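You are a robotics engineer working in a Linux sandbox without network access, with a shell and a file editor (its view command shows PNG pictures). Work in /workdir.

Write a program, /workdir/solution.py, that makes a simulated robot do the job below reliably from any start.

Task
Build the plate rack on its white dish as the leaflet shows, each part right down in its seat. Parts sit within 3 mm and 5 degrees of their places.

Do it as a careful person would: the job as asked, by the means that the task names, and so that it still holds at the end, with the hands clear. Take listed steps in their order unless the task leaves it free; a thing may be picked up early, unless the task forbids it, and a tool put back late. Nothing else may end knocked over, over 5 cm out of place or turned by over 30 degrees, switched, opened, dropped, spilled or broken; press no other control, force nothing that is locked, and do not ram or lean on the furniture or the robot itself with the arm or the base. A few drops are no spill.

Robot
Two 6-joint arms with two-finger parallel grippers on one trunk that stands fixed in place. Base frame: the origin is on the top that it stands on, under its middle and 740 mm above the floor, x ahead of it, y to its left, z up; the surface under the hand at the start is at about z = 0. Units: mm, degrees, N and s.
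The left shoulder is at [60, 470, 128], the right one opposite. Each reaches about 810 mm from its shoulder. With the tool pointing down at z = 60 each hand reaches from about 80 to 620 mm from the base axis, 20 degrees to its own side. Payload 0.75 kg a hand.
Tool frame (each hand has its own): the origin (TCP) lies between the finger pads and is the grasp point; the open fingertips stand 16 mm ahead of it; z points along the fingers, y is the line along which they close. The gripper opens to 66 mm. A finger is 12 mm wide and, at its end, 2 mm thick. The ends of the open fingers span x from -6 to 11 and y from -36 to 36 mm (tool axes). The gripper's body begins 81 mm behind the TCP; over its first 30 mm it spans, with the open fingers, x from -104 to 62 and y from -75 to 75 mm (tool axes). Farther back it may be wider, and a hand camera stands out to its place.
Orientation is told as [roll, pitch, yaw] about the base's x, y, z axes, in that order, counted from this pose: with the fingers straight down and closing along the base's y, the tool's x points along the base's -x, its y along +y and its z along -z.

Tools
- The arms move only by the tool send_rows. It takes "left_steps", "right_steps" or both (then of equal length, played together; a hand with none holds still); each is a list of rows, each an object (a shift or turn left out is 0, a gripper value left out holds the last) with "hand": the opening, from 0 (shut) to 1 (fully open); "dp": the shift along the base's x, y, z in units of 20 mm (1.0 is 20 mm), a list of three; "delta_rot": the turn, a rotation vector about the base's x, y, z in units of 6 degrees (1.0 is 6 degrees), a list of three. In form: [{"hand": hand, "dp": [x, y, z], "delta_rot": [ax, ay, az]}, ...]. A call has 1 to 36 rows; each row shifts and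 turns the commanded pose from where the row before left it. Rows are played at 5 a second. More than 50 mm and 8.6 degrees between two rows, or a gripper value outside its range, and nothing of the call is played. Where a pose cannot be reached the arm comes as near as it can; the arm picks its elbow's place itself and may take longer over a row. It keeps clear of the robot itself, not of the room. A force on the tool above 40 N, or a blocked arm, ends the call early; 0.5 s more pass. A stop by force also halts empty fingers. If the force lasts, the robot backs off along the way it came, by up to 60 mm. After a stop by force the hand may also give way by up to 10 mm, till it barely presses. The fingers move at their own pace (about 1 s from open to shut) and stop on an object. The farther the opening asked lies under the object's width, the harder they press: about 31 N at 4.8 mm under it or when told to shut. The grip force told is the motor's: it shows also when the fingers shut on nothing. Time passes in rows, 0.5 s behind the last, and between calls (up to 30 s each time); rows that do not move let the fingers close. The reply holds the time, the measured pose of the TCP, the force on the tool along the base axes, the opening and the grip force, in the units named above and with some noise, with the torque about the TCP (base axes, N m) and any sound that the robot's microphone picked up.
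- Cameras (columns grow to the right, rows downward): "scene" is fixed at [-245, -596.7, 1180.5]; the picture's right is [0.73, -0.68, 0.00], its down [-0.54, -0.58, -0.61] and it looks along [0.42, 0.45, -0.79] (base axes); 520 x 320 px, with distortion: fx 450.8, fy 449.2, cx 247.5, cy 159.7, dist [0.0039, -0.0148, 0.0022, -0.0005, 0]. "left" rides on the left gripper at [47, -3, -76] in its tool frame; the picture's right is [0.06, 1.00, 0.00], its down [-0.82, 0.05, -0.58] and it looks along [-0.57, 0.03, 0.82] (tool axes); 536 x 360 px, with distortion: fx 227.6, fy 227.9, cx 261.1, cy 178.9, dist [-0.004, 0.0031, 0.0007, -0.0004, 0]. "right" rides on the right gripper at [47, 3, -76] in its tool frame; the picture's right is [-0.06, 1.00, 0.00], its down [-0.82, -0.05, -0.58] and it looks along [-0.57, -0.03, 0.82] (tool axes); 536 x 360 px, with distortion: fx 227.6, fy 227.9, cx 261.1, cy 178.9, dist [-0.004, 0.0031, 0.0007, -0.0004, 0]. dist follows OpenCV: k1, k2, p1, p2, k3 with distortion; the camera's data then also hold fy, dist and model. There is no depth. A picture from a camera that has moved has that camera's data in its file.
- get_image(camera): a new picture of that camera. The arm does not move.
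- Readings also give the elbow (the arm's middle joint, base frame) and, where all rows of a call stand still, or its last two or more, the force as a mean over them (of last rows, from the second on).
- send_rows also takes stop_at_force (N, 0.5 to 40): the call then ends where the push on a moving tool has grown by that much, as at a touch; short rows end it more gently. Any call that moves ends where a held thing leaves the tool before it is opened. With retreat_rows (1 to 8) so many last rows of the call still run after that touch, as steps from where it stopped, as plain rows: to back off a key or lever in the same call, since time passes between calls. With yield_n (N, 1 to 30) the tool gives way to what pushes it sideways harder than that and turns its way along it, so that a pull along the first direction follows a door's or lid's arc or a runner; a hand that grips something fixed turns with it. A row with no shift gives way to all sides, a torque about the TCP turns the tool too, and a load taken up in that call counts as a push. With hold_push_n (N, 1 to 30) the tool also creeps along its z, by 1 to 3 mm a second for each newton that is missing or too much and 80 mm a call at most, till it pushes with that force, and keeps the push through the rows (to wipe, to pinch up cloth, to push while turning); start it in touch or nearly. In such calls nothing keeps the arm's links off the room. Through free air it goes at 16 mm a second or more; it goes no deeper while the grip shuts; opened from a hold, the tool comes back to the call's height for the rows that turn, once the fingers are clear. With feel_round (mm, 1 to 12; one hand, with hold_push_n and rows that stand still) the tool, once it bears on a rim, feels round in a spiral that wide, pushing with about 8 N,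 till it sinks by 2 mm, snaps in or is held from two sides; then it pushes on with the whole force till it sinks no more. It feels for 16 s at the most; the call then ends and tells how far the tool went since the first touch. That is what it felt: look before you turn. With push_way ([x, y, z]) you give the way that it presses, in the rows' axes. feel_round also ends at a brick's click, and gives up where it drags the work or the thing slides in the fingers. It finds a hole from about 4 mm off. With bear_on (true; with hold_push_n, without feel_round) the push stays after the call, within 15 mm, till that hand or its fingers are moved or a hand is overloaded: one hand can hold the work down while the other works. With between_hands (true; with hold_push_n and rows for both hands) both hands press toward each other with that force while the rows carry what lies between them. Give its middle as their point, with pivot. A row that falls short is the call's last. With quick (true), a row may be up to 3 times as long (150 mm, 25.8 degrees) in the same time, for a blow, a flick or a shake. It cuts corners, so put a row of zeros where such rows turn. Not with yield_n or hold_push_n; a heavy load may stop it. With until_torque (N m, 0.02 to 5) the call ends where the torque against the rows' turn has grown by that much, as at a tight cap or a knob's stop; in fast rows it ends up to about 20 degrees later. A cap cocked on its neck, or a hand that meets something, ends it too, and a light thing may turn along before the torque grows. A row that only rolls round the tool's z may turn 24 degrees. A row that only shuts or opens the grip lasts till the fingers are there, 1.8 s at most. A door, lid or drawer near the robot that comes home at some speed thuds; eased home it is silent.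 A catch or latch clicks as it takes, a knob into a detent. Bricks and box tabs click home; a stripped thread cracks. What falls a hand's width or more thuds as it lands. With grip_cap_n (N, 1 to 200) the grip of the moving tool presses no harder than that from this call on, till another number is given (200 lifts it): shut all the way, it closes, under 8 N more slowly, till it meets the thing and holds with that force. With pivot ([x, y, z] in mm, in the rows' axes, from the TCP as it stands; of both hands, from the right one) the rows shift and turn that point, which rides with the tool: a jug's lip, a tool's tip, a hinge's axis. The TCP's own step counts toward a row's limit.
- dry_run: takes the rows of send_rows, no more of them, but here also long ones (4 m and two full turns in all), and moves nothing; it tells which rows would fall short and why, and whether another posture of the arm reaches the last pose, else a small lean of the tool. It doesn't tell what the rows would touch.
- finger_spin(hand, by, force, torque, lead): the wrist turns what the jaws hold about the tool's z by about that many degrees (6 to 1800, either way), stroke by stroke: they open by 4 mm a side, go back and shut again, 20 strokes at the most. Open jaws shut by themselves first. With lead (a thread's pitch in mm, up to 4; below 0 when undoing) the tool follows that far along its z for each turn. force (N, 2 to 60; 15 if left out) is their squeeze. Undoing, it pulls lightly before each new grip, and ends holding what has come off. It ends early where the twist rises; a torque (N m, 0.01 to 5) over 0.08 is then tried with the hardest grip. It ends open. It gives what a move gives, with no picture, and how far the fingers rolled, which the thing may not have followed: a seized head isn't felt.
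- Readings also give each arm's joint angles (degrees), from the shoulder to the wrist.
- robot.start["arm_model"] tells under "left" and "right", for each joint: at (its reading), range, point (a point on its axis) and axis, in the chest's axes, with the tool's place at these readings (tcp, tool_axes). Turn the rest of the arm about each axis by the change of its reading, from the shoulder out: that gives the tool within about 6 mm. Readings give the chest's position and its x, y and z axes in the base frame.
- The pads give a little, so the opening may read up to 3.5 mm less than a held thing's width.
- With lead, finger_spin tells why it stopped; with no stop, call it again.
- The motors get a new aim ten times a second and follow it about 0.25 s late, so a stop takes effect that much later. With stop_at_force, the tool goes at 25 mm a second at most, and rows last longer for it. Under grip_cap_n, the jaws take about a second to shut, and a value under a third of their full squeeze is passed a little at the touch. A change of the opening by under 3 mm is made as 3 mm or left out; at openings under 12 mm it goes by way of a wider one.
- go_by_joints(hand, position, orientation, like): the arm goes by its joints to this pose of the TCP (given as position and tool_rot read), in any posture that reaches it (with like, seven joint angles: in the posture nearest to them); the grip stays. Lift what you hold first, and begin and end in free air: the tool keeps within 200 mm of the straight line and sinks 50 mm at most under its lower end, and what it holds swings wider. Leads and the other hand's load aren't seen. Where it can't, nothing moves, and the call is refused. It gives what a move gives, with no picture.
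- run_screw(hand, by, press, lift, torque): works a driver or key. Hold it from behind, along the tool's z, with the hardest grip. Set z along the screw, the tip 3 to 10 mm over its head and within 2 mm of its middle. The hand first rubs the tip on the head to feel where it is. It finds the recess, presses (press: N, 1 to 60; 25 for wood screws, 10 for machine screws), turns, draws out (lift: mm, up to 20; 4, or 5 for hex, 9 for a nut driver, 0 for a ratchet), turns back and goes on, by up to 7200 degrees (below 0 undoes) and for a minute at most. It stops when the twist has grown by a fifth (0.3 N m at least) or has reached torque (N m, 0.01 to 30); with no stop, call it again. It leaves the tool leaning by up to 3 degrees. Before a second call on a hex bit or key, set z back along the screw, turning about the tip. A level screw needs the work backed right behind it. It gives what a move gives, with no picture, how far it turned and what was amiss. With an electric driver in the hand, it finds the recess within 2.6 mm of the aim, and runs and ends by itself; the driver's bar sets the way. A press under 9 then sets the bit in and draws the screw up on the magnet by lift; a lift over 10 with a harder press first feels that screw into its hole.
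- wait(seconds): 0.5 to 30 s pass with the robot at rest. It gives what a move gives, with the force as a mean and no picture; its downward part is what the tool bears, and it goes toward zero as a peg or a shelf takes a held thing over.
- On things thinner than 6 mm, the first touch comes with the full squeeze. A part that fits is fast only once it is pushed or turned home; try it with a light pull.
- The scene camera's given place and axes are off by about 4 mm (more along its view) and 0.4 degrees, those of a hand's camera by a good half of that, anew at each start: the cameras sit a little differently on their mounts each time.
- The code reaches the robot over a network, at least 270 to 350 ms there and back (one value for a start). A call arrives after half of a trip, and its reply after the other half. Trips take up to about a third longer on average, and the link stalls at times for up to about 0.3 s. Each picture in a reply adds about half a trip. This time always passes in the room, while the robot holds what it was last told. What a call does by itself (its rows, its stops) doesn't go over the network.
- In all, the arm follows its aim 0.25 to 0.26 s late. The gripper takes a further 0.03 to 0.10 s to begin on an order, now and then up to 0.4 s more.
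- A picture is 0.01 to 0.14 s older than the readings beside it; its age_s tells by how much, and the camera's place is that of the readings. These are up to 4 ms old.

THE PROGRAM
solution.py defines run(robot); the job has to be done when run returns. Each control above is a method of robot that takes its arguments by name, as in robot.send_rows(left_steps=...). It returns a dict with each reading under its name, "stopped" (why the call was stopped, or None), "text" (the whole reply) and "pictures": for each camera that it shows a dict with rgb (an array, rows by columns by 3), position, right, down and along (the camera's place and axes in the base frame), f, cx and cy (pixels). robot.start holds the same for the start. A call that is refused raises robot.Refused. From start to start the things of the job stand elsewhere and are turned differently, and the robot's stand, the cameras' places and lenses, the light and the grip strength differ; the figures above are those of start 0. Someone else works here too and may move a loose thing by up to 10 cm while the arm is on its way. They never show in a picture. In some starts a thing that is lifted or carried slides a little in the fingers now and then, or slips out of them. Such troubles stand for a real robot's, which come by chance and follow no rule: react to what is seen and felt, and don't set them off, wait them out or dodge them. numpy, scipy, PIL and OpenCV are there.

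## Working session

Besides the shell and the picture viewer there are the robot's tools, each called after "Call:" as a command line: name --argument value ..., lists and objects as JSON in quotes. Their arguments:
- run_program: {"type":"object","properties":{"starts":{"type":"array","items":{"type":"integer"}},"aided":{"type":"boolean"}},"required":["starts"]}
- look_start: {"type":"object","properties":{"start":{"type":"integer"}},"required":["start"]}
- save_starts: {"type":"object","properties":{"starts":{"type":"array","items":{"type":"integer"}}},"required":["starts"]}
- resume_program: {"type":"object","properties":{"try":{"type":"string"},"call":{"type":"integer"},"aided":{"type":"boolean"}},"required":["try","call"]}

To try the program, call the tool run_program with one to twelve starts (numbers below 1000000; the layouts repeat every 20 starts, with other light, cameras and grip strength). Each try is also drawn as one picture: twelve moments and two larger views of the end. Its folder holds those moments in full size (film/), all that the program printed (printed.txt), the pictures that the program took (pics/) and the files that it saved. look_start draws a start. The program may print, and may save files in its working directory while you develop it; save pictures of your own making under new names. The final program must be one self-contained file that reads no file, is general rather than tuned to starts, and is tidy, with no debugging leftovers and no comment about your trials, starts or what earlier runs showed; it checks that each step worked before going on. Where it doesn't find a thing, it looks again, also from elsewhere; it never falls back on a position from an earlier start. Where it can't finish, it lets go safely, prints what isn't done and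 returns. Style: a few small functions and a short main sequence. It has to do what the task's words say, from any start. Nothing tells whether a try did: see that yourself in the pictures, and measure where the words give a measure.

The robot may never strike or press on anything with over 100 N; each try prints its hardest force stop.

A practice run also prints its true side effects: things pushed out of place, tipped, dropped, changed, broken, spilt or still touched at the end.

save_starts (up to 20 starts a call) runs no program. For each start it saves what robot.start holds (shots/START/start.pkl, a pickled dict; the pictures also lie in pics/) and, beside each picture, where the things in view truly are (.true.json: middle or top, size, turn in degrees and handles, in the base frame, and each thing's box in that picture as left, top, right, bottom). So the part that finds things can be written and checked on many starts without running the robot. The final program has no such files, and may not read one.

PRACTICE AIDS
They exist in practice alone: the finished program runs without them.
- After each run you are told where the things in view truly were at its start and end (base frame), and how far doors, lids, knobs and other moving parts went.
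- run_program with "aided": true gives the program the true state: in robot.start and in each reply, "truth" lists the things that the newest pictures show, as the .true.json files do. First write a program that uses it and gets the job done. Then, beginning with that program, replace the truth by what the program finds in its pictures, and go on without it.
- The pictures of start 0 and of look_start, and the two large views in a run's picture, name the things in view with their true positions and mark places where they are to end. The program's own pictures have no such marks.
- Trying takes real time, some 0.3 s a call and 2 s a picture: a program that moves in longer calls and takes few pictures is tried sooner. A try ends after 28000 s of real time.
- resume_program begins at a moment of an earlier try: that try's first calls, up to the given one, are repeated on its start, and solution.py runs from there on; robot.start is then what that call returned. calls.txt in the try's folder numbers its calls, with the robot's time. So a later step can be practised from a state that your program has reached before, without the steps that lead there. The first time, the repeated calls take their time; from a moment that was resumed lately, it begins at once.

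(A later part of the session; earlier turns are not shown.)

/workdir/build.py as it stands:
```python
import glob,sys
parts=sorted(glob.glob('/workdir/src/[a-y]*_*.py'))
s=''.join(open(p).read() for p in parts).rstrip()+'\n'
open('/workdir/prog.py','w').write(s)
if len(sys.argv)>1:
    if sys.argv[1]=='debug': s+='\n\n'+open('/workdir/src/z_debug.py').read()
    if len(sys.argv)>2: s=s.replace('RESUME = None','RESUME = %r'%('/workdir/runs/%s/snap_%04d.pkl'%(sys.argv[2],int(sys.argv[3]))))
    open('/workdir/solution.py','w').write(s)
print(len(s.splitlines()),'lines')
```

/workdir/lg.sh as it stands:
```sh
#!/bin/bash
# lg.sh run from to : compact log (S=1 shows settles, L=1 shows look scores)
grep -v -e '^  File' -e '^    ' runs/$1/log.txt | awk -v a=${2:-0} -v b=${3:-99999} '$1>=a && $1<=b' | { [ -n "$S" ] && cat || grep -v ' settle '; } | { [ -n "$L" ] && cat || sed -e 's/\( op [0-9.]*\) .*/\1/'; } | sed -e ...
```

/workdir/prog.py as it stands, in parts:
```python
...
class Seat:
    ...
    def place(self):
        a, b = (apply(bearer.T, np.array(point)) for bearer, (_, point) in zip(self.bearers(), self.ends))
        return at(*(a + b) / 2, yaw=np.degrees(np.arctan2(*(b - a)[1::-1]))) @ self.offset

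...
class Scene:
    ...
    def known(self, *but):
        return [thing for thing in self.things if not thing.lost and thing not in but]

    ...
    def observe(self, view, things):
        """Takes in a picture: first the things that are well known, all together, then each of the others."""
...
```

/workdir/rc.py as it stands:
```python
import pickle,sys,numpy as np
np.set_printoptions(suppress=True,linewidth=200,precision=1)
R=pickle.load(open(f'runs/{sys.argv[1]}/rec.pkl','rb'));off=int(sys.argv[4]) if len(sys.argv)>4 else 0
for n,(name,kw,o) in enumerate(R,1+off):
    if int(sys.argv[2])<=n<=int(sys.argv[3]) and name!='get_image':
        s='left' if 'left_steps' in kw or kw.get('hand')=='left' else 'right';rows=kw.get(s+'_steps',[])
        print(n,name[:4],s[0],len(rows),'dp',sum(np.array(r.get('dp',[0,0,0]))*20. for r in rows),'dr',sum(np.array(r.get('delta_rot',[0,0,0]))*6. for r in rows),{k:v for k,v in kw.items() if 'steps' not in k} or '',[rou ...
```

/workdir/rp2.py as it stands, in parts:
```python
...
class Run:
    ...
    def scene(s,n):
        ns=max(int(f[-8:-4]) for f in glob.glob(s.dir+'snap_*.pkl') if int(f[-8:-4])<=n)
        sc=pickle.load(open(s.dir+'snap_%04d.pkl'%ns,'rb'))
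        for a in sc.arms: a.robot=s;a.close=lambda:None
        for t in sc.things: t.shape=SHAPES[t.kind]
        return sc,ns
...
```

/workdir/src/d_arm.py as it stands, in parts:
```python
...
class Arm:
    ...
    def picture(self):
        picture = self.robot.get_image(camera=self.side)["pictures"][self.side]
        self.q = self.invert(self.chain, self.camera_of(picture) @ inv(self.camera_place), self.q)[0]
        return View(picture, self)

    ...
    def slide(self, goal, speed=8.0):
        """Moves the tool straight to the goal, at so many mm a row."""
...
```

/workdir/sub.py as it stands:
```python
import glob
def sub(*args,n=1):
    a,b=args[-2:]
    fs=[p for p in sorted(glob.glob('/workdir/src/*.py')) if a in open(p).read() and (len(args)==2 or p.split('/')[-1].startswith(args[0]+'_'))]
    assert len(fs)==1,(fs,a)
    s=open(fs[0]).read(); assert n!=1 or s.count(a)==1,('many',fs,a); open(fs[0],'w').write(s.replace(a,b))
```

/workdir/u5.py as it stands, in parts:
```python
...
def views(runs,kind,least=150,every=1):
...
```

```bash
cd /workdir && n=$(grep -m1 "off its aim" runs/018_start38/log.txt | awk '{print $1}'); S=1 ./lg.sh 018_start38 $((n-22)) $((n+22)) | grep -v -e travel -e guess | cut -c1-190; python rc.py 018_start38 $((n-10)) $n | cut -c1-170
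```

```text
134 344 look r [260.2 11.2 125.9 -179.4 19.9 -90 ] op 65.5  rail [259 36.1 37.9 0.1 -0.1 89.8] dish: [-45.1 38.6 22.1 0.1 -0.2 90.1] true [261 41 56] yaw -90.0 tilt 0 err [-0.5 -2.4 0.1]
134 344 check rail 1.1 0.1 1 lean 0.2
134 344 > next_move
134 344 === move rail 3 right grip 3
134 344 > approach
136 349 look r [491.6 -53.9 102.9 -179.4 20.3 -90.2] op 65.5  rail [491.8 -6.2 15.6 0.7 0.1 -90.4] dish: [188 -2.4 -0 0.7 0.1 -90.1] true [492 -1 34] yaw -90.0 tilt 0 err [1.3 -1.4 -0 ]
137 351 settle [0.7 -6 19.1]
138 354 settle [-1.6 -0.4 -1.4]
139 356 settle [0.3 1.6 0.5]
140 356 look r [491.6 -46.3 84.7 -179.4 20.3 -90.4] op 31.5  rail [491.9 -6.3 15.6 0.7 0.1 -90.4] dish: [188.1 -2.4 -0 0.7 0.1 -90.1] true [492 -1 34] yaw -90.0 tilt 0 err [1.4 -1.4 -0 ]
140 356 settle [0.2 -15 45.2]
141 359 settle [0.6 -0.5 0.5]
142 359 look r [492.6 -31.8 39.5 -179.2 20.1 -90.1] op 31.5  rail [491.9 -6.4 15.7 0.7 0 -90.4] dish: [188.1 -2.5 0 0.7 0.1 -90.1] true [492 -1 34] yaw -90.0 tilt 0 err [1.4 -1.5 0 ]
142 359 settle [1.2 -0.4 -0.1]
142 359 > grasp
143 362 > lift
145 365 look r [492.8 -31.3 87.5 -179.2 20.1 -90.5] op 15.8  rail held [-15.4 -0 31.1 -180 -20.3 179.9] dish: [189.6 -2.2 47.9 -0.8 0.1 89.7] true [493 -1 82] yaw -90.0 tilt 0 err [1.8 -1.2 
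145 365 > insert
147 370 look r [349.7 7.8 143.9 -179.8 20 -90.4] op 15.8  rail held [-15.4 -0.1 31.1 180 -20.2 179.9] dish: [45.9 36 104.2 -0.2 0.3 90 ] true [351 38 138] yaw -90.0 tilt 1 err [0.4 -2 0.2]
147 370 settle [-0.3 -2.8 46.8 0.2 -2.8 45.8]
148 373 settle [-0.4 0.2 -0 -0.6 0.2 -0.4]
149 373 look r [350.1 10.4 97 -179.7 20.3 -90.2] op 15.8  rail held [-15.4 -0.1 31 179.9 -20.2 179.9] dish: [46.4 38.7 57.5 -0.4 -0.1 90.2] true [351 41 91] yaw -90.0 tilt 0 err [0.8 -2.3 0.
149 373 settle [0.6 -0.1 6.5 0.3 -0.1 6.6]
150 376 settle [-0.8 0.2 -0.6 -2 0.2 -0.4]
151 378 settle [0.5 -0.9 -0.8 1.6 -0.9 -1 ]
152 380 settle [1 1.2 3.2 1.1 1.2 3.7]
153 382 settle [-1.5 0.2 -2 -2.3 0.2 -1.8]
154 384 settle [2.3 -0.7 0.9 4.3 -0.8 1.4]
155 386 settle [-1.9 -0.4 -2.2 -3.2 -0.4 -4.5]
156 388 TROUBLE in insert the right arm stays 3.5 mm off its aim
156 388 SETBACK the right arm stays 3.5 mm off its aim
156 388 > free_hand
157 389 > insert
159 393 look r [492.4 -29.7 126.9 -179.4 21 -90.5] op 15.8  rail held [-13.3 -0.1 33.7 179.8 -23.8 -180 ] dish: [189.3 -1.4 84.5 -0.8 2.8 89.6] true [493 1 118] yaw -91.0 tilt 3 err [1.6 -1.
159 393 settle [0.7 1.3 77.4 1.9 1 67.4]
160 398 settle [-1.6 -1.5 -9.6 -2.2 -1.5 -10.4]
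161 400 settle [0.9 0.9 3.7 1.2 0.9 4.5]
162 402 settle [-0.6 -1.1 -1.7 -0.3 -1.1 -1.9]
163 402 look r [491.5 -32.6 50.7 -179.4 23.9 -90.3] op 15.8  rail held [-13.3 -0.2 33.8 179.7 -23.8 -180 ] dish: [188.5 -2.7 9.6 -0.8 -0.2 89.7] true [492 -1 43] yaw -90.0 tilt 0 err [1.7 -1
163 402 settle [0.1 -0.3 4.3 0.7 -0.3 4.6]
164 404 settle [-1 -0.4 -1.4 -1.8 -0.4 -1.8]
165 406 settle [0.5 1.4 2.2 1.3 1.4 2.1]
166 408 settle [0.3 -0.6 1 -0.2 -0.6 1 ]
167 408 look r [491.9 -32.8 46.8 -179.5 23.9 -90.1] op 15.8  rail held [-13.3 -0.2 33.8 179.7 -23.8 -179.9] dish: [188.7 -3 5.6 -0.7 -0.2 90 ] true [492 -1 39] yaw -90.0 tilt 0 err [1.9 -2 0
167 408 settle [0.7 -0.5 0.4 0.4 -0.5 0.6]
170 414 look r [491.9 -30.6 41.4 -179.3 24.3 -89.9] op 15.8  rail held [-13.1 -0.2 33.9 179.7 -24.2 -180 ] dish: [188.7 -0.6 0.3 -0.9 -0.2 90.1] true [492 1 34] yaw -90.0 tilt 0 err [1.9 -1.
170 414 after lower [2.1 0.3]
170 414 > let_go
173 422 > find
175 426 look r [488.7 -184.9 174.5 179.9 -0.2 -89.8] op 65.8
178 439 look l [474.7 156.8 172.3 -179.3 -0.3 89.8] op 66.0
146 send r 11 dp [-147.2   40.4   49.2] dr [-0.4  2.5  0.3]   -> [349.6, 13.1, 153.6] [2.8, -23.3, 86.6] F [3.7, 4.8, -0.3] 15.8 369.5 
148 send r 10 dp [  1.9   4.  -65.1] dr [-1.1  1.2 -0.2]   -> [350.8, 16.5, 106.5] [2.7, -23.5, 86.4] F [-0.4, 0.1, 0.0] 15.8 373.4 
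150 send r 5 dp [ 1.9 -0.8 -7. ] dr [ 0.   0.3 -0.3]   -> [350.1, 16.9, 99.2] [3.6, -23.6, 86.3] F [-0.3, -0.5, 0.9] 15.8 376.4 
151 send r 5 dp [-0.3  0.9 17.7] dr [ 1.3 -1.4 -0.2]   -> [352.1, 15.8, 98.7] [3.2, -23.5, 85.8] F [3.4, 4.1, -1.3] 15.8 378.3 
152 send r 5 dp [0.4 2.7 5.9] dr [ 0.5 -0.4  0.5]   -> [352.0, 17.7, 103.0] [2.9, -23.7, 86.2] F [0.4, -0.1, -2.3] 15.8 380.2 
153 send r 5 dp [ -1.   -3.2 -14.5] dr [-1.   1.  -0.3]   -> [349.4, 16.9, 97.7] [3.2, -23.6, 86.3] F [1.7, 2.4, -0.5] 15.8 382.1 
154 send r 5 dp [ 4.3  0.3 -3.6] dr [-0.5  0.2 -0.4]   -> [354.2, 15.8, 100.7] [3.1, -23.7, 85.6] F [-2.9, -2.8, -1.1] 15.8 383.9 
155 send r 5 dp [-7.1 -0.8 -6.8] dr [-0.8  0.6  0.9]   -> [348.8, 16.6, 96.5] [3.5, -22.9, 86.4] F [-1.2, -1.5, -0.8] 15.8 385.8 
156 send r 5 dp [ 5.1  0.  20.1] dr [ 2.2 -1.4 -0.8]   -> [351.4, 15.8, 96.9] [3.4, -23.3, 86.1] F [2.5, 2.1, -1.6] 15.8 387.7 
```

```bash
cd /workdir && export OMP_NUM_THREADS=1 && cat > e7.py <<'EOF'
from sub import sub
sub('''            if miss < within + 0.2 * tries:
                return
            self.slide(goal)
''','''            if miss < within + 0.1 * tries ** 2:
                return
            self.slide(goal)
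''')
sub('''def views_from(scene, spots):''','''def glance(scene, arm):
    view = arm.picture()
    scene.observe(view, scene.known())
    return view


def views_from(scene, spots):''')
sub('''            views.append(arm.picture())
            scene.observe(views[-1], scene.known())
''','''            views.append(glance(scene, arm))
''')
sub('''    places = [thing.T] + [seat.place()''','''    near = [] if views else [glance(scene, arm) for arm in scene.arms]
    places = [thing.T] + [seat.place()''')
sub('''        views, spots = views_from(scene, spots[:4]), spots[4:]''','''        views, spots = near + views_from(scene, spots[:4]), spots[4:]''')
sub('''np.mgrid[60:660:5,''','''np.mgrid[60:545:5,''')
EOF
python e7.py; python build.py debug
```

```text
1695 lines
Traceback (most recent call last):
  File "/workdir/e7.py", line 9, in <module>
    sub('''def views_from(scene, spots):''','''def glance(scene, arm):
    ~~~^^^^^^^^^^^^^^^^^^^^^^^^^^^^^^^^^^^^^^^^^^^^^^^^^^^^^^^^^^^^^^^
        view = arm.picture()
        ^^^^^^^^^^^^^^^^^^^^
    ...<3 lines>...
    
    
    def views_from(scene, spots):''')
    ^^^^^^^^^^^^^^^^^^^^^^^^^^^^^^^^^
  File "/workdir/sub.py", line 5, in sub
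    assert len(fs)==1,(fs,a)
           ^^^^^^^^^^
AssertionError: (['/workdir/src/f_moves.py', '/workdir/src/z_debug.py'], 'def views_from(scene, spots):')
```

Call:
run_program --starts '[42,44,47,48,53,40,50,54,41,43,45,55]' --aided true

```text
start 42: the program ran to its end; ended at 1261 s after 579 calls; force stops 0; side effects: none; picture: runs/022_start42/film.png
truly, at the start (base frame, mm): cross bar middle [421.0, 314.0, 36.0], turned -90.0 degrees; cross bar middle [476.0, 314.0, 36.0], turned -90.0 degrees; long rail middle [446.0, -1.0, 34.0], turned -90.0 degrees; long rail middle [492.0, -1.0, 34.0], turned -90.0 degrees; plate hoop middle [291.0, 404.0, 69.0], turned -90.0 degrees; plate hoop middle [291.0, 368.0, 69.0], turned -90.0 degrees; plate hoop middle [291.0, 332.0, 69.0], turned -90.0 degrees; plate hoop middle [291.0, 296.0, 69.0], turned -90.0 degrees; plate hoop middle [291.0, 260.0, 69.0], turned -90.0 degrees; plate hoop middle [291.0, 224.0, 69.0], turned -90.0 degrees; glass peg middle [451.0, -239.0, 75.0], turned -90.0 degrees; glass peg middle [451.0, -287.0, 75.0], turned -90.0 degrees; glass peg middle [451.0, -335.0, 75.0], turned -90.0 degrees; glass peg middle [451.0, -383.0, 75.0], turned -90.0 degrees; cutlery cup middle [357.0, -390.0, 59.0], turned -2.0 degrees; cup divider middle [299.0, -366.0, 66.0], turned -90.0 degrees
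truly, at the end (base frame, mm): cross bar middle [305.0, 140.0, 42.0], turned 0.0 degrees; cross bar middle [306.0, -60.0, 42.0], turned 0.0 degrees; long rail middle [260.0, 39.0, 56.0], turned -90.0 degrees; long rail middle [350.0, 40.0, 56.0], turned -90.0 degrees; plate hoop middle [305.0, 85.0, 103.0], turned -90.0 degrees; plate hoop middle [305.0, 25.0, 103.0], turned -90.0 degrees; plate hoop middle [305.0, -35.0, 103.0], turned -89.0 degrees; plate hoop middle [305.0, -5.0, 103.0], turned -90.0 degrees; plate hoop middle [305.0, 55.0, 103.0], turned -90.0 degrees; plate hoop middle [305.0, 115.0, 103.0], turned -89.0 degrees; glass peg middle [225.0, -61.0, 97.0], turned -45.0 degrees; glass peg middle [386.0, -60.0, 97.0], turned -90.0 degrees; glass peg middle [225.0, 140.0, 97.0], turned 0.0 degrees; glass peg middle [385.0, 140.0, 97.0], turned -2.0 degrees; cutlery cup middle [306.0, -133.0, 65.0], turned -90.0 degrees; cup divider middle [306.0, -133.0, 76.0], turned -90.0 degrees
The rack is built.
calls 579 clock 1261.3 cpu 235

start 44: the program ran to its end; ended at 1408 s after 614 calls; force stops 0; side effects: none; picture: runs/022_start44/film.png
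truly, at the start (base frame, mm): cross bar middle [399.0, 292.0, 36.0], turned 81.0 degrees; cross bar middle [492.0, 407.0, 36.0], turned -78.0 degrees; long rail middle [446.0, -1.0, 34.0], turned -90.0 degrees; long rail middle [492.0, -1.0, 34.0], turned -90.0 degrees; plate hoop middle [291.0, 404.0, 69.0], turned -90.0 degrees; plate hoop middle [291.0, 368.0, 69.0], turned -90.0 degrees; plate hoop middle [291.0, 332.0, 69.0], turned -90.0 degrees; plate hoop middle [291.0, 296.0, 69.0], turned -90.0 degrees; plate hoop middle [291.0, 260.0, 69.0], turned -90.0 degrees; plate hoop middle [291.0, 224.0, 69.0], turned -90.0 degrees; glass peg middle [451.0, -287.0, 75.0], turned -90.0 degrees; glass peg middle [451.0, -335.0, 75.0], turned -90.0 degrees; glass peg middle [451.0, -383.0, 75.0], turned -90.0 degrees; cutlery cup middle [211.0, -357.0, 59.0], turned -101.0 degrees; cup divider middle [299.0, -366.0, 66.0], turned -90.0 degrees; rack dish middle [306.0, -1.0, 24.0], turned -90.0 degrees
truly, at the end (base frame, mm): cross bar middle [307.0, 140.0, 42.0], turned 180.0 degrees; cross bar middle [307.0, -60.0, 42.0], turned 0.0 degrees; long rail middle [261.0, 40.0, 56.0], turned -90.0 degrees; long rail middle [351.0, 40.0, 56.0], turned -90.0 degrees; plate hoop middle [306.0, 115.0, 103.0], turned -90.0 degrees; plate hoop middle [306.0, 25.0, 103.0], turned -90.0 degrees; plate hoop middle [306.0, -35.0, 103.0], turned -90.0 degrees; plate hoop middle [306.0, -5.0, 103.0], turned -90.0 degrees; plate hoop middle [306.0, 55.0, 103.0], turned -90.0 degrees; plate hoop middle [306.0, 85.0, 103.0], turned -90.0 degrees; glass peg middle [227.0, -61.0, 97.0], turned -90.0 degrees; glass peg middle [386.0, -60.0, 97.0], turned -90.0 degrees; glass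 peg middle [227.0, 141.0, 97.0], turned -43.0 degrees; glass peg middle [387.0, 140.0, 97.0], turned -16.0 degrees; cutlery cup middle [306.0, -132.0, 65.0], turned -90.0 degrees; cup divider middle [306.0, -132.0, 76.0], turned -90.0 degrees
The rack is built.
calls 614 clock 1408.2 cpu 236

start 47: the program ran to its end; ended at 1860 s after 719 calls; force stops 0; side effects: none; picture: runs/022_start47/film.png
truly, at the start (base frame, mm): cross bar middle [421.0, 314.0, 36.0], turned -90.0 degrees; cross bar middle [457.0, 246.0, 36.0], turned 90.0 degrees; long rail middle [446.0, -1.0, 34.0], turned -90.0 degrees; long rail middle [492.0, -1.0, 34.0], turned -90.0 degrees; plate hoop middle [291.0, 404.0, 69.0], turned -90.0 degrees; plate hoop middle [291.0, 368.0, 69.0], turned -90.0 degrees; plate hoop middle [291.0, 332.0, 69.0], turned -90.0 degrees; plate hoop middle [291.0, 296.0, 69.0], turned -90.0 degrees; plate hoop middle [291.0, 260.0, 69.0], turned -90.0 degrees; plate hoop middle [291.0, 224.0, 69.0], turned -90.0 degrees; glass peg middle [451.0, -239.0, 75.0], turned -90.0 degrees; glass peg middle [451.0, -287.0, 75.0], turned -90.0 degrees; glass peg middle [451.0, -335.0, 75.0], turned -90.0 degrees; glass peg middle [451.0, -383.0, 75.0], turned -90.0 degrees; cutlery cup middle [372.0, -320.0, 59.0], turned 3.0 degrees; cup divider middle [299.0, -366.0, 66.0], turned -90.0 degrees
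truly, at the end (base frame, mm): cross bar middle [308.0, -63.0, 42.0], turned 0.0 degrees; cross bar middle [308.0, 136.0, 42.0], turned -180.0 degrees; long rail middle [263.0, 36.0, 56.0], turned -90.0 degrees; long rail middle [353.0, 37.0, 56.0], turned -90.0 degrees; plate hoop middle [308.0, 22.0, 103.0], turned -90.0 degrees; plate hoop middle [308.0, -8.0, 103.0], turned -89.0 degrees; plate hoop middle [309.0, -38.0, 103.0], turned -90.0 degrees; plate hoop middle [307.0, 52.0, 103.0], turned -89.0 degrees; plate hoop middle [307.0, 82.0, 103.0], turned -89.0 degrees; plate hoop middle [308.0, 112.0, 103.0], turned -89.0 degrees; glass peg middle [228.0, -63.0, 97.0], turned -64.0 degrees; glass peg middle [388.0, -63.0, 97.0], turned -44.0 degrees; glass peg middle [228.0, 136.0, 97.0], turned -89.0 degrees; glass peg middle [388.0, 137.0, 97.0], turned -45.0 degrees; cutlery cup middle [308.0, -136.0, 65.0], turned -90.0 degrees; cup divider middle [308.0, -137.0, 76.0], turned -90.0 degrees
Setback: the rail is not seen where it should be.
The rack is built.
calls 719 clock 1859.9 cpu 270

start 48: the program ran to its end; ended at 1328 s after 586 calls; force stops 0; side effects: none; picture: runs/022_start48/film.png
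truly, at the start (base frame, mm): cross bar middle [421.0, 314.0, 36.0], turned -90.0 degrees; cross bar middle [501.0, 369.0, 36.0], turned 96.0 degrees; long rail middle [446.0, -1.0, 34.0], turned -90.0 degrees; long rail middle [492.0, -1.0, 34.0], turned -90.0 degrees; plate hoop middle [291.0, 404.0, 69.0], turned -90.0 degrees; plate hoop middle [291.0, 368.0, 69.0], turned -90.0 degrees; plate hoop middle [291.0, 332.0, 69.0], turned -90.0 degrees; plate hoop middle [291.0, 296.0, 69.0], turned -90.0 degrees; plate hoop middle [291.0, 260.0, 69.0], turned -90.0 degrees; plate hoop middle [291.0, 224.0, 69.0], turned -90.0 degrees; glass peg middle [451.0, -239.0, 75.0], turned -90.0 degrees; glass peg middle [451.0, -287.0, 75.0], turned -90.0 degrees; glass peg middle [451.0, -335.0, 75.0], turned -90.0 degrees; glass peg middle [451.0, -383.0, 75.0], turned -90.0 degrees; cutlery cup middle [211.0, -342.0, 59.0], turned -40.0 degrees; cup divider middle [299.0, -366.0, 66.0], turned -90.0 degrees
truly, at the end (base frame, mm): cross bar middle [306.0, 140.0, 42.0], turned 0.0 degrees; cross bar middle [306.0, -60.0, 42.0], turned 180.0 degrees; long rail middle [260.0, 40.0, 56.0], turned -90.0 degrees; long rail middle [350.0, 40.0, 56.0], turned -90.0 degrees; plate hoop middle [305.0, 115.0, 103.0], turned -89.0 degrees; plate hoop middle [305.0, 55.0, 103.0], turned -90.0 degrees; plate hoop middle [305.0, -4.0, 103.0], turned -90.0 degrees; plate hoop middle [305.0, -34.0, 103.0], turned -90.0 degrees; plate hoop middle [305.0, 26.0, 103.0], turned -90.0 degrees; plate hoop middle [305.0, 86.0, 103.0], turned -90.0 degrees; glass peg middle [225.0, -60.0, 97.0], turned -45.0 degrees; glass peg middle [386.0, -60.0, 97.0], turned -90.0 degrees; glass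 peg middle [225.0, 140.0, 97.0], turned -46.0 degrees; glass peg middle [385.0, 141.0, 97.0], turned 0.0 degrees; cutlery cup middle [306.0, -131.0, 65.0], turned -90.0 degrees; cup divider middle [306.0, -131.0, 76.0], turned -90.0 degrees
Setback: the hoop is 2.9 mm and 2.9 degrees off its seat.
The rack is built.
calls 586 clock 1328.2 cpu 229

start 53: the program ran to its end; ended at 1323 s after 563 calls; force stops 0; side effects: none; picture: runs/022_start53/film.png
truly, at the start (base frame, mm): cross bar middle [390.0, 307.0, 36.0], turned -76.0 degrees; cross bar middle [500.0, 262.0, 36.0], turned -88.0 degrees; long rail middle [446.0, -1.0, 34.0], turned -90.0 degrees; long rail middle [492.0, -1.0, 34.0], turned -90.0 degrees; plate hoop middle [291.0, 404.0, 69.0], turned -90.0 degrees; plate hoop middle [291.0, 368.0, 69.0], turned -90.0 degrees; plate hoop middle [291.0, 332.0, 69.0], turned -90.0 degrees; plate hoop middle [291.0, 296.0, 69.0], turned -90.0 degrees; plate hoop middle [291.0, 260.0, 69.0], turned -90.0 degrees; plate hoop middle [291.0, 224.0, 69.0], turned -90.0 degrees; glass peg middle [451.0, -239.0, 75.0], turned -90.0 degrees; glass peg middle [451.0, -287.0, 75.0], turned -90.0 degrees; glass peg middle [451.0, -335.0, 75.0], turned -90.0 degrees; glass peg middle [451.0, -383.0, 75.0], turned -90.0 degrees; cutlery cup middle [230.0, -279.0, 59.0], turned -9.0 degrees; cup divider middle [299.0, -366.0, 66.0], turned -90.0 degrees
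truly, at the end (base frame, mm): cross bar middle [306.0, 140.0, 42.0], turned -180.0 degrees; cross bar middle [306.0, -60.0, 42.0], turned 0.0 degrees; long rail middle [261.0, 40.0, 56.0], turned -90.0 degrees; long rail middle [351.0, 40.0, 56.0], turned -90.0 degrees; plate hoop middle [305.0, -4.0, 103.0], turned -90.0 degrees; plate hoop middle [305.0, 25.0, 103.0], turned -90.0 degrees; plate hoop middle [306.0, -34.0, 103.0], turned -90.0 degrees; plate hoop middle [305.0, 55.0, 103.0], turned -90.0 degrees; plate hoop middle [306.0, 85.0, 103.0], turned -90.0 degrees; plate hoop middle [306.0, 115.0, 103.0], turned -90.0 degrees; glass peg middle [226.0, -59.0, 97.0], turned -90.0 degrees; glass peg middle [386.0, -60.0, 97.0], turned -90.0 degrees; glass peg middle [227.0, 140.0, 97.0], turned -120.0 degrees; glass peg middle [386.0, 140.0, 97.0], turned -43.0 degrees; cutlery cup middle [230.0, -279.0, 59.0], turned -9.0 degrees; cup divider middle [301.0, -366.0, 66.0], turned -90.0 degrees
Setback: the right arm was stopped: stopped in row 10 (right hand): the held thing left the tool; the commanded pose is now the measured one.
Setback: the right arm was stopped: stopped in row 7 (left hand): the arm was blocked (upper arm on something outside); the commanded pose is now the measured one.
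Setback: the left arm was stopped: stopped in row 22 (left hand): the arm was blocked (upper arm on something outside); the commanded pose is now the measured one.
Giving up: the left arm was stopped: stopped in row 18 (left hand): the arm was blocked (upper arm on something outside); the commanded pose is now the measured one.
Not in its seat: cup, divider.
calls 563 clock 1323.1 cpu 244

start 40: the program ran to its end; ended at 1471 s after 662 calls; force stops 0; side effects: none; picture: runs/022_start40/film.png
truly, at the start (base frame, mm): cross bar middle [380.0, 433.0, 36.0], turned 88.0 degrees; cross bar middle [478.0, 361.0, 36.0], turned -106.0 degrees; long rail middle [446.0, -1.0, 34.0], turned -90.0 degrees; long rail middle [492.0, -1.0, 34.0], turned -90.0 degrees; plate hoop middle [291.0, 404.0, 69.0], turned -90.0 degrees; plate hoop middle [291.0, 368.0, 69.0], turned -90.0 degrees; plate hoop middle [291.0, 332.0, 69.0], turned -90.0 degrees; plate hoop middle [291.0, 296.0, 69.0], turned -90.0 degrees; plate hoop middle [291.0, 260.0, 69.0], turned -90.0 degrees; plate hoop middle [291.0, 224.0, 69.0], turned -90.0 degrees; glass peg middle [451.0, -239.0, 75.0], turned -90.0 degrees; glass peg middle [451.0, -287.0, 75.0], turned -90.0 degrees; glass peg middle [451.0, -335.0, 75.0], turned -90.0 degrees; glass peg middle [451.0, -383.0, 75.0], turned -90.0 degrees; cutlery cup middle [200.0, -340.0, 59.0], turned 40.0 degrees; cup divider middle [299.0, -366.0, 66.0], turned -90.0 degrees
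truly, at the end (base frame, mm): cross bar middle [308.0, 141.0, 42.0], turned -180.0 degrees; cross bar middle [308.0, -59.0, 42.0], turned 180.0 degrees; long rail middle [262.0, 41.0, 56.0], turned -90.0 degrees; long rail middle [352.0, 41.0, 56.0], turned -90.0 degrees; plate hoop middle [307.0, 116.0, 103.0], turned -90.0 degrees; plate hoop middle [307.0, 56.0, 103.0], turned -90.0 degrees; plate hoop middle [307.0, -4.0, 103.0], turned -90.0 degrees; plate hoop middle [307.0, -34.0, 103.0], turned -90.0 degrees; plate hoop middle [308.0, 26.0, 103.0], turned -90.0 degrees; plate hoop middle [307.0, 86.0, 103.0], turned -90.0 degrees; glass peg middle [227.0, -59.0, 97.0], turned -89.0 degrees; glass peg middle [387.0, -59.0, 97.0], turned -90.0 degrees; glass peg middle [228.0, 141.0, 97.0], turned -42.0 degrees; glass peg middle [387.0, 141.0, 97.0], turned -44.0 degrees; cutlery cup middle [307.0, -131.0, 65.0], turned -90.0 degrees; cup divider middle [307.0, -132.0, 76.0], turned -90.0 degrees
Setback: the hoop is 2.3 mm and 1.9 degrees off its seat.
The rack is built.
calls 662 clock 1470.5 cpu 237

start 50: the program ran to its end; ended at 1423 s after 599 calls; force stops 0; side effects: none; picture: runs/022_start50/film.png
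truly, at the start (base frame, mm): cross bar middle [392.0, 359.0, 36.0], turned 86.0 degrees; cross bar middle [518.0, 335.0, 34.0], turned -53.0 degrees; long rail middle [446.0, -1.0, 34.0], turned -90.0 degrees; long rail middle [492.0, -1.0, 34.0], turned -90.0 degrees; plate hoop middle [291.0, 404.0, 69.0], turned -90.0 degrees; plate hoop middle [291.0, 368.0, 69.0], turned -90.0 degrees; plate hoop middle [291.0, 332.0, 69.0], turned -90.0 degrees; plate hoop middle [291.0, 296.0, 69.0], turned -90.0 degrees; plate hoop middle [291.0, 260.0, 69.0], turned -90.0 degrees; plate hoop middle [291.0, 224.0, 69.0], turned -90.0 degrees; glass peg middle [451.0, -239.0, 75.0], turned -90.0 degrees; glass peg middle [451.0, -287.0, 75.0], turned -90.0 degrees; glass peg middle [451.0, -335.0, 75.0], turned -90.0 degrees; glass peg middle [451.0, -383.0, 75.0], turned -90.0 degrees; cutlery cup middle [196.0, -255.0, 59.0], turned -121.0 degrees; cup divider middle [299.0, -366.0, 66.0], turned -90.0 degrees
truly, at the end (base frame, mm): cross bar middle [307.0, 140.0, 42.0], turned 180.0 degrees; cross bar middle [306.0, -60.0, 42.0], turned 0.0 degrees; long rail middle [261.0, 40.0, 56.0], turned -90.0 degrees; long rail middle [351.0, 40.0, 56.0], turned -90.0 degrees; plate hoop middle [306.0, 115.0, 103.0], turned -90.0 degrees; plate hoop middle [306.0, 25.0, 103.0], turned -90.0 degrees; plate hoop middle [306.0, -35.0, 103.0], turned -90.0 degrees; plate hoop middle [306.0, -5.0, 103.0], turned -90.0 degrees; plate hoop middle [306.0, 55.0, 103.0], turned -90.0 degrees; plate hoop middle [306.0, 85.0, 103.0], turned -90.0 degrees; glass peg middle [226.0, -60.0, 97.0], turned -91.0 degrees; glass peg middle [386.0, -61.0, 97.0], turned -90.0 degrees; glass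 peg middle [227.0, 141.0, 97.0], turned -44.0 degrees; glass peg middle [387.0, 140.0, 97.0], turned -45.0 degrees; cutlery cup middle [307.0, -133.0, 65.0], turned 90.0 degrees; cup divider middle [307.0, -133.0, 76.0], turned -90.0 degrees
The rack is built.
calls 599 clock 1422.7 cpu 233

start 54: the program ran to its end; ended at 1576 s after 659 calls; force stops 0; side effects: none; picture: runs/022_start54/film.png
truly, at the start (base frame, mm): cross bar middle [437.0, 312.0, 36.0], turned -90.0 degrees; cross bar middle [545.0, 378.0, 9.0], turned -87.0 degrees; long rail middle [446.0, -1.0, 34.0], turned -90.0 degrees; long rail middle [492.0, -1.0, 34.0], turned -90.0 degrees; plate hoop middle [291.0, 404.0, 69.0], turned -90.0 degrees; plate hoop middle [291.0, 368.0, 69.0], turned -90.0 degrees; plate hoop middle [291.0, 332.0, 69.0], turned -90.0 degrees; plate hoop middle [291.0, 296.0, 69.0], turned -90.0 degrees; plate hoop middle [291.0, 260.0, 69.0], turned -90.0 degrees; plate hoop middle [291.0, 224.0, 69.0], turned -90.0 degrees; glass peg middle [451.0, -239.0, 75.0], turned -90.0 degrees; glass peg middle [451.0, -287.0, 75.0], turned -90.0 degrees; glass peg middle [451.0, -335.0, 75.0], turned -90.0 degrees; glass peg middle [451.0, -383.0, 75.0], turned -90.0 degrees; cutlery cup middle [201.0, -333.0, 59.0], turned -54.0 degrees; cup divider middle [299.0, -366.0, 66.0], turned -90.0 degrees
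truly, at the end (base frame, mm): cross bar middle [306.0, -60.0, 42.0], turned 0.0 degrees; cross bar middle [305.0, 139.0, 42.0], turned 0.0 degrees; long rail middle [260.0, 39.0, 56.0], turned -90.0 degrees; long rail middle [350.0, 40.0, 56.0], turned -90.0 degrees; plate hoop middle [306.0, 85.0, 103.0], turned -90.0 degrees; plate hoop middle [305.0, 25.0, 103.0], turned -90.0 degrees; plate hoop middle [305.0, -35.0, 103.0], turned -90.0 degrees; plate hoop middle [305.0, -6.0, 103.0], turned -90.0 degrees; plate hoop middle [305.0, 55.0, 103.0], turned -90.0 degrees; plate hoop middle [305.0, 115.0, 103.0], turned -89.0 degrees; glass peg middle [226.0, -60.0, 97.0], turned -45.0 degrees; glass peg middle [386.0, -60.0, 97.0], turned -90.0 degrees; glass peg middle [225.0, 139.0, 97.0], turned 0.0 degrees; glass peg middle [385.0, 140.0, 97.0], turned 0.0 degrees; cutlery cup middle [305.0, -133.0, 65.0], turned -90.0 degrees; cup divider middle [305.0, -134.0, 76.0], turned -90.0 degrees
Setback: the bar is not seen where it should be.
Setback: the left arm was stopped: stopped in row 6 (left hand): the arm was blocked; the commanded pose is now the measured one.
Setback: the hoop is 1.8 mm and 1.9 degrees off its seat.
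Setback: the hoop is 2.0 mm and 2.2 degrees off its seat.
The rack is built.
calls 659 clock 1575.5 cpu 366

start 41: the program ran to its end; ended at 1460 s after 650 calls; force stops 0; side effects: none; picture: runs/022_start41/film.png
truly, at the start (base frame, mm): cross bar middle [402.0, 363.0, 36.0], turned -89.0 degrees; cross bar middle [476.0, 314.0, 36.0], turned -90.0 degrees; long rail middle [446.0, -1.0, 34.0], turned -90.0 degrees; long rail middle [492.0, -1.0, 34.0], turned -90.0 degrees; plate hoop middle [291.0, 404.0, 69.0], turned -90.0 degrees; plate hoop middle [291.0, 368.0, 69.0], turned -90.0 degrees; plate hoop middle [291.0, 332.0, 69.0], turned -90.0 degrees; plate hoop middle [291.0, 296.0, 69.0], turned -90.0 degrees; plate hoop middle [291.0, 260.0, 69.0], turned -90.0 degrees; plate hoop middle [291.0, 224.0, 69.0], turned -90.0 degrees; glass peg middle [451.0, -239.0, 75.0], turned -90.0 degrees; glass peg middle [451.0, -287.0, 75.0], turned -90.0 degrees; glass peg middle [451.0, -335.0, 75.0], turned -90.0 degrees; glass peg middle [451.0, -383.0, 75.0], turned -90.0 degrees; cutlery cup middle [254.0, -263.0, 59.0], turned -131.0 degrees; cup divider middle [299.0, -366.0, 66.0], turned -90.0 degrees
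truly, at the end (base frame, mm): cross bar middle [307.0, 139.0, 42.0], turned 0.0 degrees; cross bar middle [306.0, -60.0, 42.0], turned 0.0 degrees; long rail middle [261.0, 40.0, 56.0], turned -90.0 degrees; long rail middle [351.0, 40.0, 56.0], turned -90.0 degrees; plate hoop middle [307.0, 115.0, 103.0], turned -90.0 degrees; plate hoop middle [306.0, 55.0, 103.0], turned -90.0 degrees; plate hoop middle [306.0, -5.0, 103.0], turned -90.0 degrees; plate hoop middle [306.0, -35.0, 103.0], turned -90.0 degrees; plate hoop middle [306.0, 25.0, 103.0], turned -90.0 degrees; plate hoop middle [306.0, 85.0, 103.0], turned -90.0 degrees; glass peg middle [227.0, -60.0, 97.0], turned -45.0 degrees; glass peg middle [386.0, -60.0, 97.0], turned -89.0 degrees; glass peg middle [227.0, 139.0, 97.0], turned -2.0 degrees; glass peg middle [387.0, 139.0, 97.0], turned 0.0 degrees; cutlery cup middle [306.0, -133.0, 65.0], turned -90.0 degrees; cup divider middle [307.0, -132.0, 76.0], turned -90.0 degrees
Setback: the hoop is 1.2 mm and 1.7 degrees off its seat.
Setback: the hoop is 2.4 mm and 2.5 degrees off its seat.
The rack is built.
calls 650 clock 1459.4 cpu 239

start 43: the program ran to its end; ended at 1321 s after 612 calls; force stops 0; side effects: none; picture: runs/022_start43/film.png
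truly, at the start (base frame, mm): cross bar middle [421.0, 314.0, 36.0], turned -90.0 degrees; cross bar middle [476.0, 314.0, 36.0], turned -90.0 degrees; long rail middle [446.0, -1.0, 34.0], turned -90.0 degrees; long rail middle [492.0, -1.0, 34.0], turned -90.0 degrees; plate hoop middle [291.0, 404.0, 69.0], turned -90.0 degrees; plate hoop middle [291.0, 368.0, 69.0], turned -90.0 degrees; plate hoop middle [291.0, 332.0, 69.0], turned -90.0 degrees; plate hoop middle [291.0, 296.0, 69.0], turned -90.0 degrees; plate hoop middle [291.0, 260.0, 69.0], turned -90.0 degrees; plate hoop middle [291.0, 224.0, 69.0], turned -90.0 degrees; glass peg middle [451.0, -239.0, 75.0], turned -90.0 degrees; glass peg middle [451.0, -287.0, 75.0], turned -90.0 degrees; glass peg middle [451.0, -335.0, 75.0], turned -90.0 degrees; glass peg middle [451.0, -383.0, 75.0], turned -90.0 degrees; cutlery cup middle [259.0, -250.0, 59.0], turned 112.0 degrees; cup divider middle [299.0, -366.0, 66.0], turned -90.0 degrees
truly, at the end (base frame, mm): cross bar middle [307.0, 139.0, 42.0], turned 0.0 degrees; cross bar middle [307.0, -61.0, 42.0], turned 0.0 degrees; long rail middle [262.0, 39.0, 56.0], turned -90.0 degrees; long rail middle [352.0, 40.0, 56.0], turned -90.0 degrees; plate hoop middle [307.0, 85.0, 103.0], turned -90.0 degrees; plate hoop middle [307.0, 25.0, 103.0], turned -90.0 degrees; plate hoop middle [306.0, -35.0, 103.0], turned -90.0 degrees; plate hoop middle [306.0, -5.0, 103.0], turned -90.0 degrees; plate hoop middle [306.0, 55.0, 103.0], turned -90.0 degrees; plate hoop middle [307.0, 115.0, 103.0], turned -90.0 degrees; glass peg middle [227.0, -61.0, 97.0], turned -46.0 degrees; glass peg middle [387.0, -61.0, 97.0], turned -90.0 degrees; glass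 peg middle [227.0, 139.0, 97.0], turned -46.0 degrees; glass peg middle [387.0, 139.0, 97.0], turned -1.0 degrees; cutlery cup middle [307.0, -134.0, 65.0], turned 90.0 degrees; cup divider middle [307.0, -134.0, 76.0], turned -90.0 degrees
The rack is built.
calls 612 clock 1320.9 cpu 243

start 45: the program ran to its end; ended at 1510 s after 694 calls; force stops 0; side effects: none; picture: runs/022_start45/film.png
truly, at the start (base frame, mm): cross bar middle [421.0, 314.0, 36.0], turned -90.0 degrees; cross bar middle [476.0, 314.0, 36.0], turned -90.0 degrees; long rail middle [446.0, -1.0, 34.0], turned -90.0 degrees; long rail middle [492.0, -1.0, 34.0], turned -90.0 degrees; plate hoop middle [291.0, 404.0, 69.0], turned -90.0 degrees; plate hoop middle [291.0, 368.0, 69.0], turned -90.0 degrees; plate hoop middle [291.0, 332.0, 69.0], turned -90.0 degrees; plate hoop middle [291.0, 296.0, 69.0], turned -90.0 degrees; plate hoop middle [291.0, 260.0, 69.0], turned -90.0 degrees; plate hoop middle [291.0, 224.0, 69.0], turned -90.0 degrees; glass peg middle [451.0, -239.0, 75.0], turned -90.0 degrees; glass peg middle [451.0, -287.0, 75.0], turned -90.0 degrees; glass peg middle [451.0, -335.0, 75.0], turned -90.0 degrees; glass peg middle [451.0, -383.0, 75.0], turned -90.0 degrees; cutlery cup middle [199.0, -277.0, 59.0], turned -141.0 degrees; cup divider middle [299.0, -366.0, 66.0], turned -90.0 degrees
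truly, at the end (base frame, mm): cross bar middle [305.0, 140.0, 42.0], turned 0.0 degrees; cross bar middle [306.0, -59.0, 42.0], turned 0.0 degrees; long rail middle [260.0, 40.0, 56.0], turned -90.0 degrees; long rail middle [350.0, 41.0, 56.0], turned -90.0 degrees; plate hoop middle [305.0, 56.0, 103.0], turned -90.0 degrees; plate hoop middle [305.0, -5.0, 103.0], turned -90.0 degrees; plate hoop middle [306.0, -34.0, 103.0], turned -90.0 degrees; plate hoop middle [305.0, 26.0, 103.0], turned -90.0 degrees; plate hoop middle [305.0, 85.0, 103.0], turned -90.0 degrees; plate hoop middle [305.0, 116.0, 103.0], turned -89.0 degrees; glass peg middle [226.0, -60.0, 97.0], turned -89.0 degrees; glass peg middle [385.0, -59.0, 97.0], turned -90.0 degrees; glass peg middle [225.0, 140.0, 97.0], turned -46.0 degrees; glass peg middle [385.0, 141.0, 97.0], turned -29.0 degrees; cutlery cup middle [306.0, -132.0, 65.0], turned 90.0 degrees; cup divider middle [306.0, -133.0, 76.0], turned -90.0 degrees
The rack is built.
calls 694 clock 1509.8 cpu 253

start 55: the program ran to its end; ended at 1497 s after 655 calls; force stops 0; side effects: none; picture: runs/022_start55/film.png
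truly, at the start (base frame, mm): cross bar middle [421.0, 314.0, 36.0], turned -90.0 degrees; cross bar middle [476.0, 314.0, 36.0], turned -90.0 degrees; long rail middle [446.0, -1.0, 34.0], turned -90.0 degrees; long rail middle [492.0, -1.0, 34.0], turned -90.0 degrees; plate hoop middle [291.0, 404.0, 69.0], turned -90.0 degrees; plate hoop middle [291.0, 368.0, 69.0], turned -90.0 degrees; plate hoop middle [291.0, 332.0, 69.0], turned -90.0 degrees; plate hoop middle [291.0, 296.0, 69.0], turned -90.0 degrees; plate hoop middle [291.0, 260.0, 69.0], turned -90.0 degrees; plate hoop middle [291.0, 224.0, 69.0], turned -90.0 degrees; glass peg middle [451.0, -239.0, 75.0], turned -90.0 degrees; glass peg middle [451.0, -287.0, 75.0], turned -90.0 degrees; glass peg middle [451.0, -335.0, 75.0], turned -90.0 degrees; glass peg middle [451.0, -383.0, 75.0], turned -90.0 degrees; cutlery cup middle [258.0, -222.0, 59.0], turned -90.0 degrees; cup divider middle [299.0, -366.0, 66.0], turned -90.0 degrees
truly, at the end (base frame, mm): cross bar middle [306.0, 139.0, 42.0], turned 0.0 degrees; cross bar middle [307.0, -61.0, 42.0], turned 0.0 degrees; long rail middle [261.0, 39.0, 56.0], turned -90.0 degrees; long rail middle [351.0, 39.0, 56.0], turned -90.0 degrees; plate hoop middle [306.0, 55.0, 103.0], turned -90.0 degrees; plate hoop middle [306.0, -6.0, 103.0], turned -90.0 degrees; plate hoop middle [306.0, -36.0, 103.0], turned -90.0 degrees; plate hoop middle [306.0, 25.0, 103.0], turned -90.0 degrees; plate hoop middle [306.0, 85.0, 103.0], turned -90.0 degrees; plate hoop middle [306.0, 115.0, 103.0], turned -90.0 degrees; glass peg middle [227.0, -61.0, 97.0], turned -90.0 degrees; glass peg middle [387.0, -61.0, 97.0], turned -91.0 degrees; glass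 peg middle [226.0, 139.0, 97.0], turned -44.0 degrees; glass peg middle [386.0, 139.0, 97.0], turned -44.0 degrees; cutlery cup middle [307.0, -133.0, 65.0], turned -90.0 degrees; cup divider middle [306.0, -133.0, 76.0], turned -90.0 degrees
Setback: the rail is not seen where it should be.
The rack is built.
calls 655 clock 1497.0 cpu 248
```

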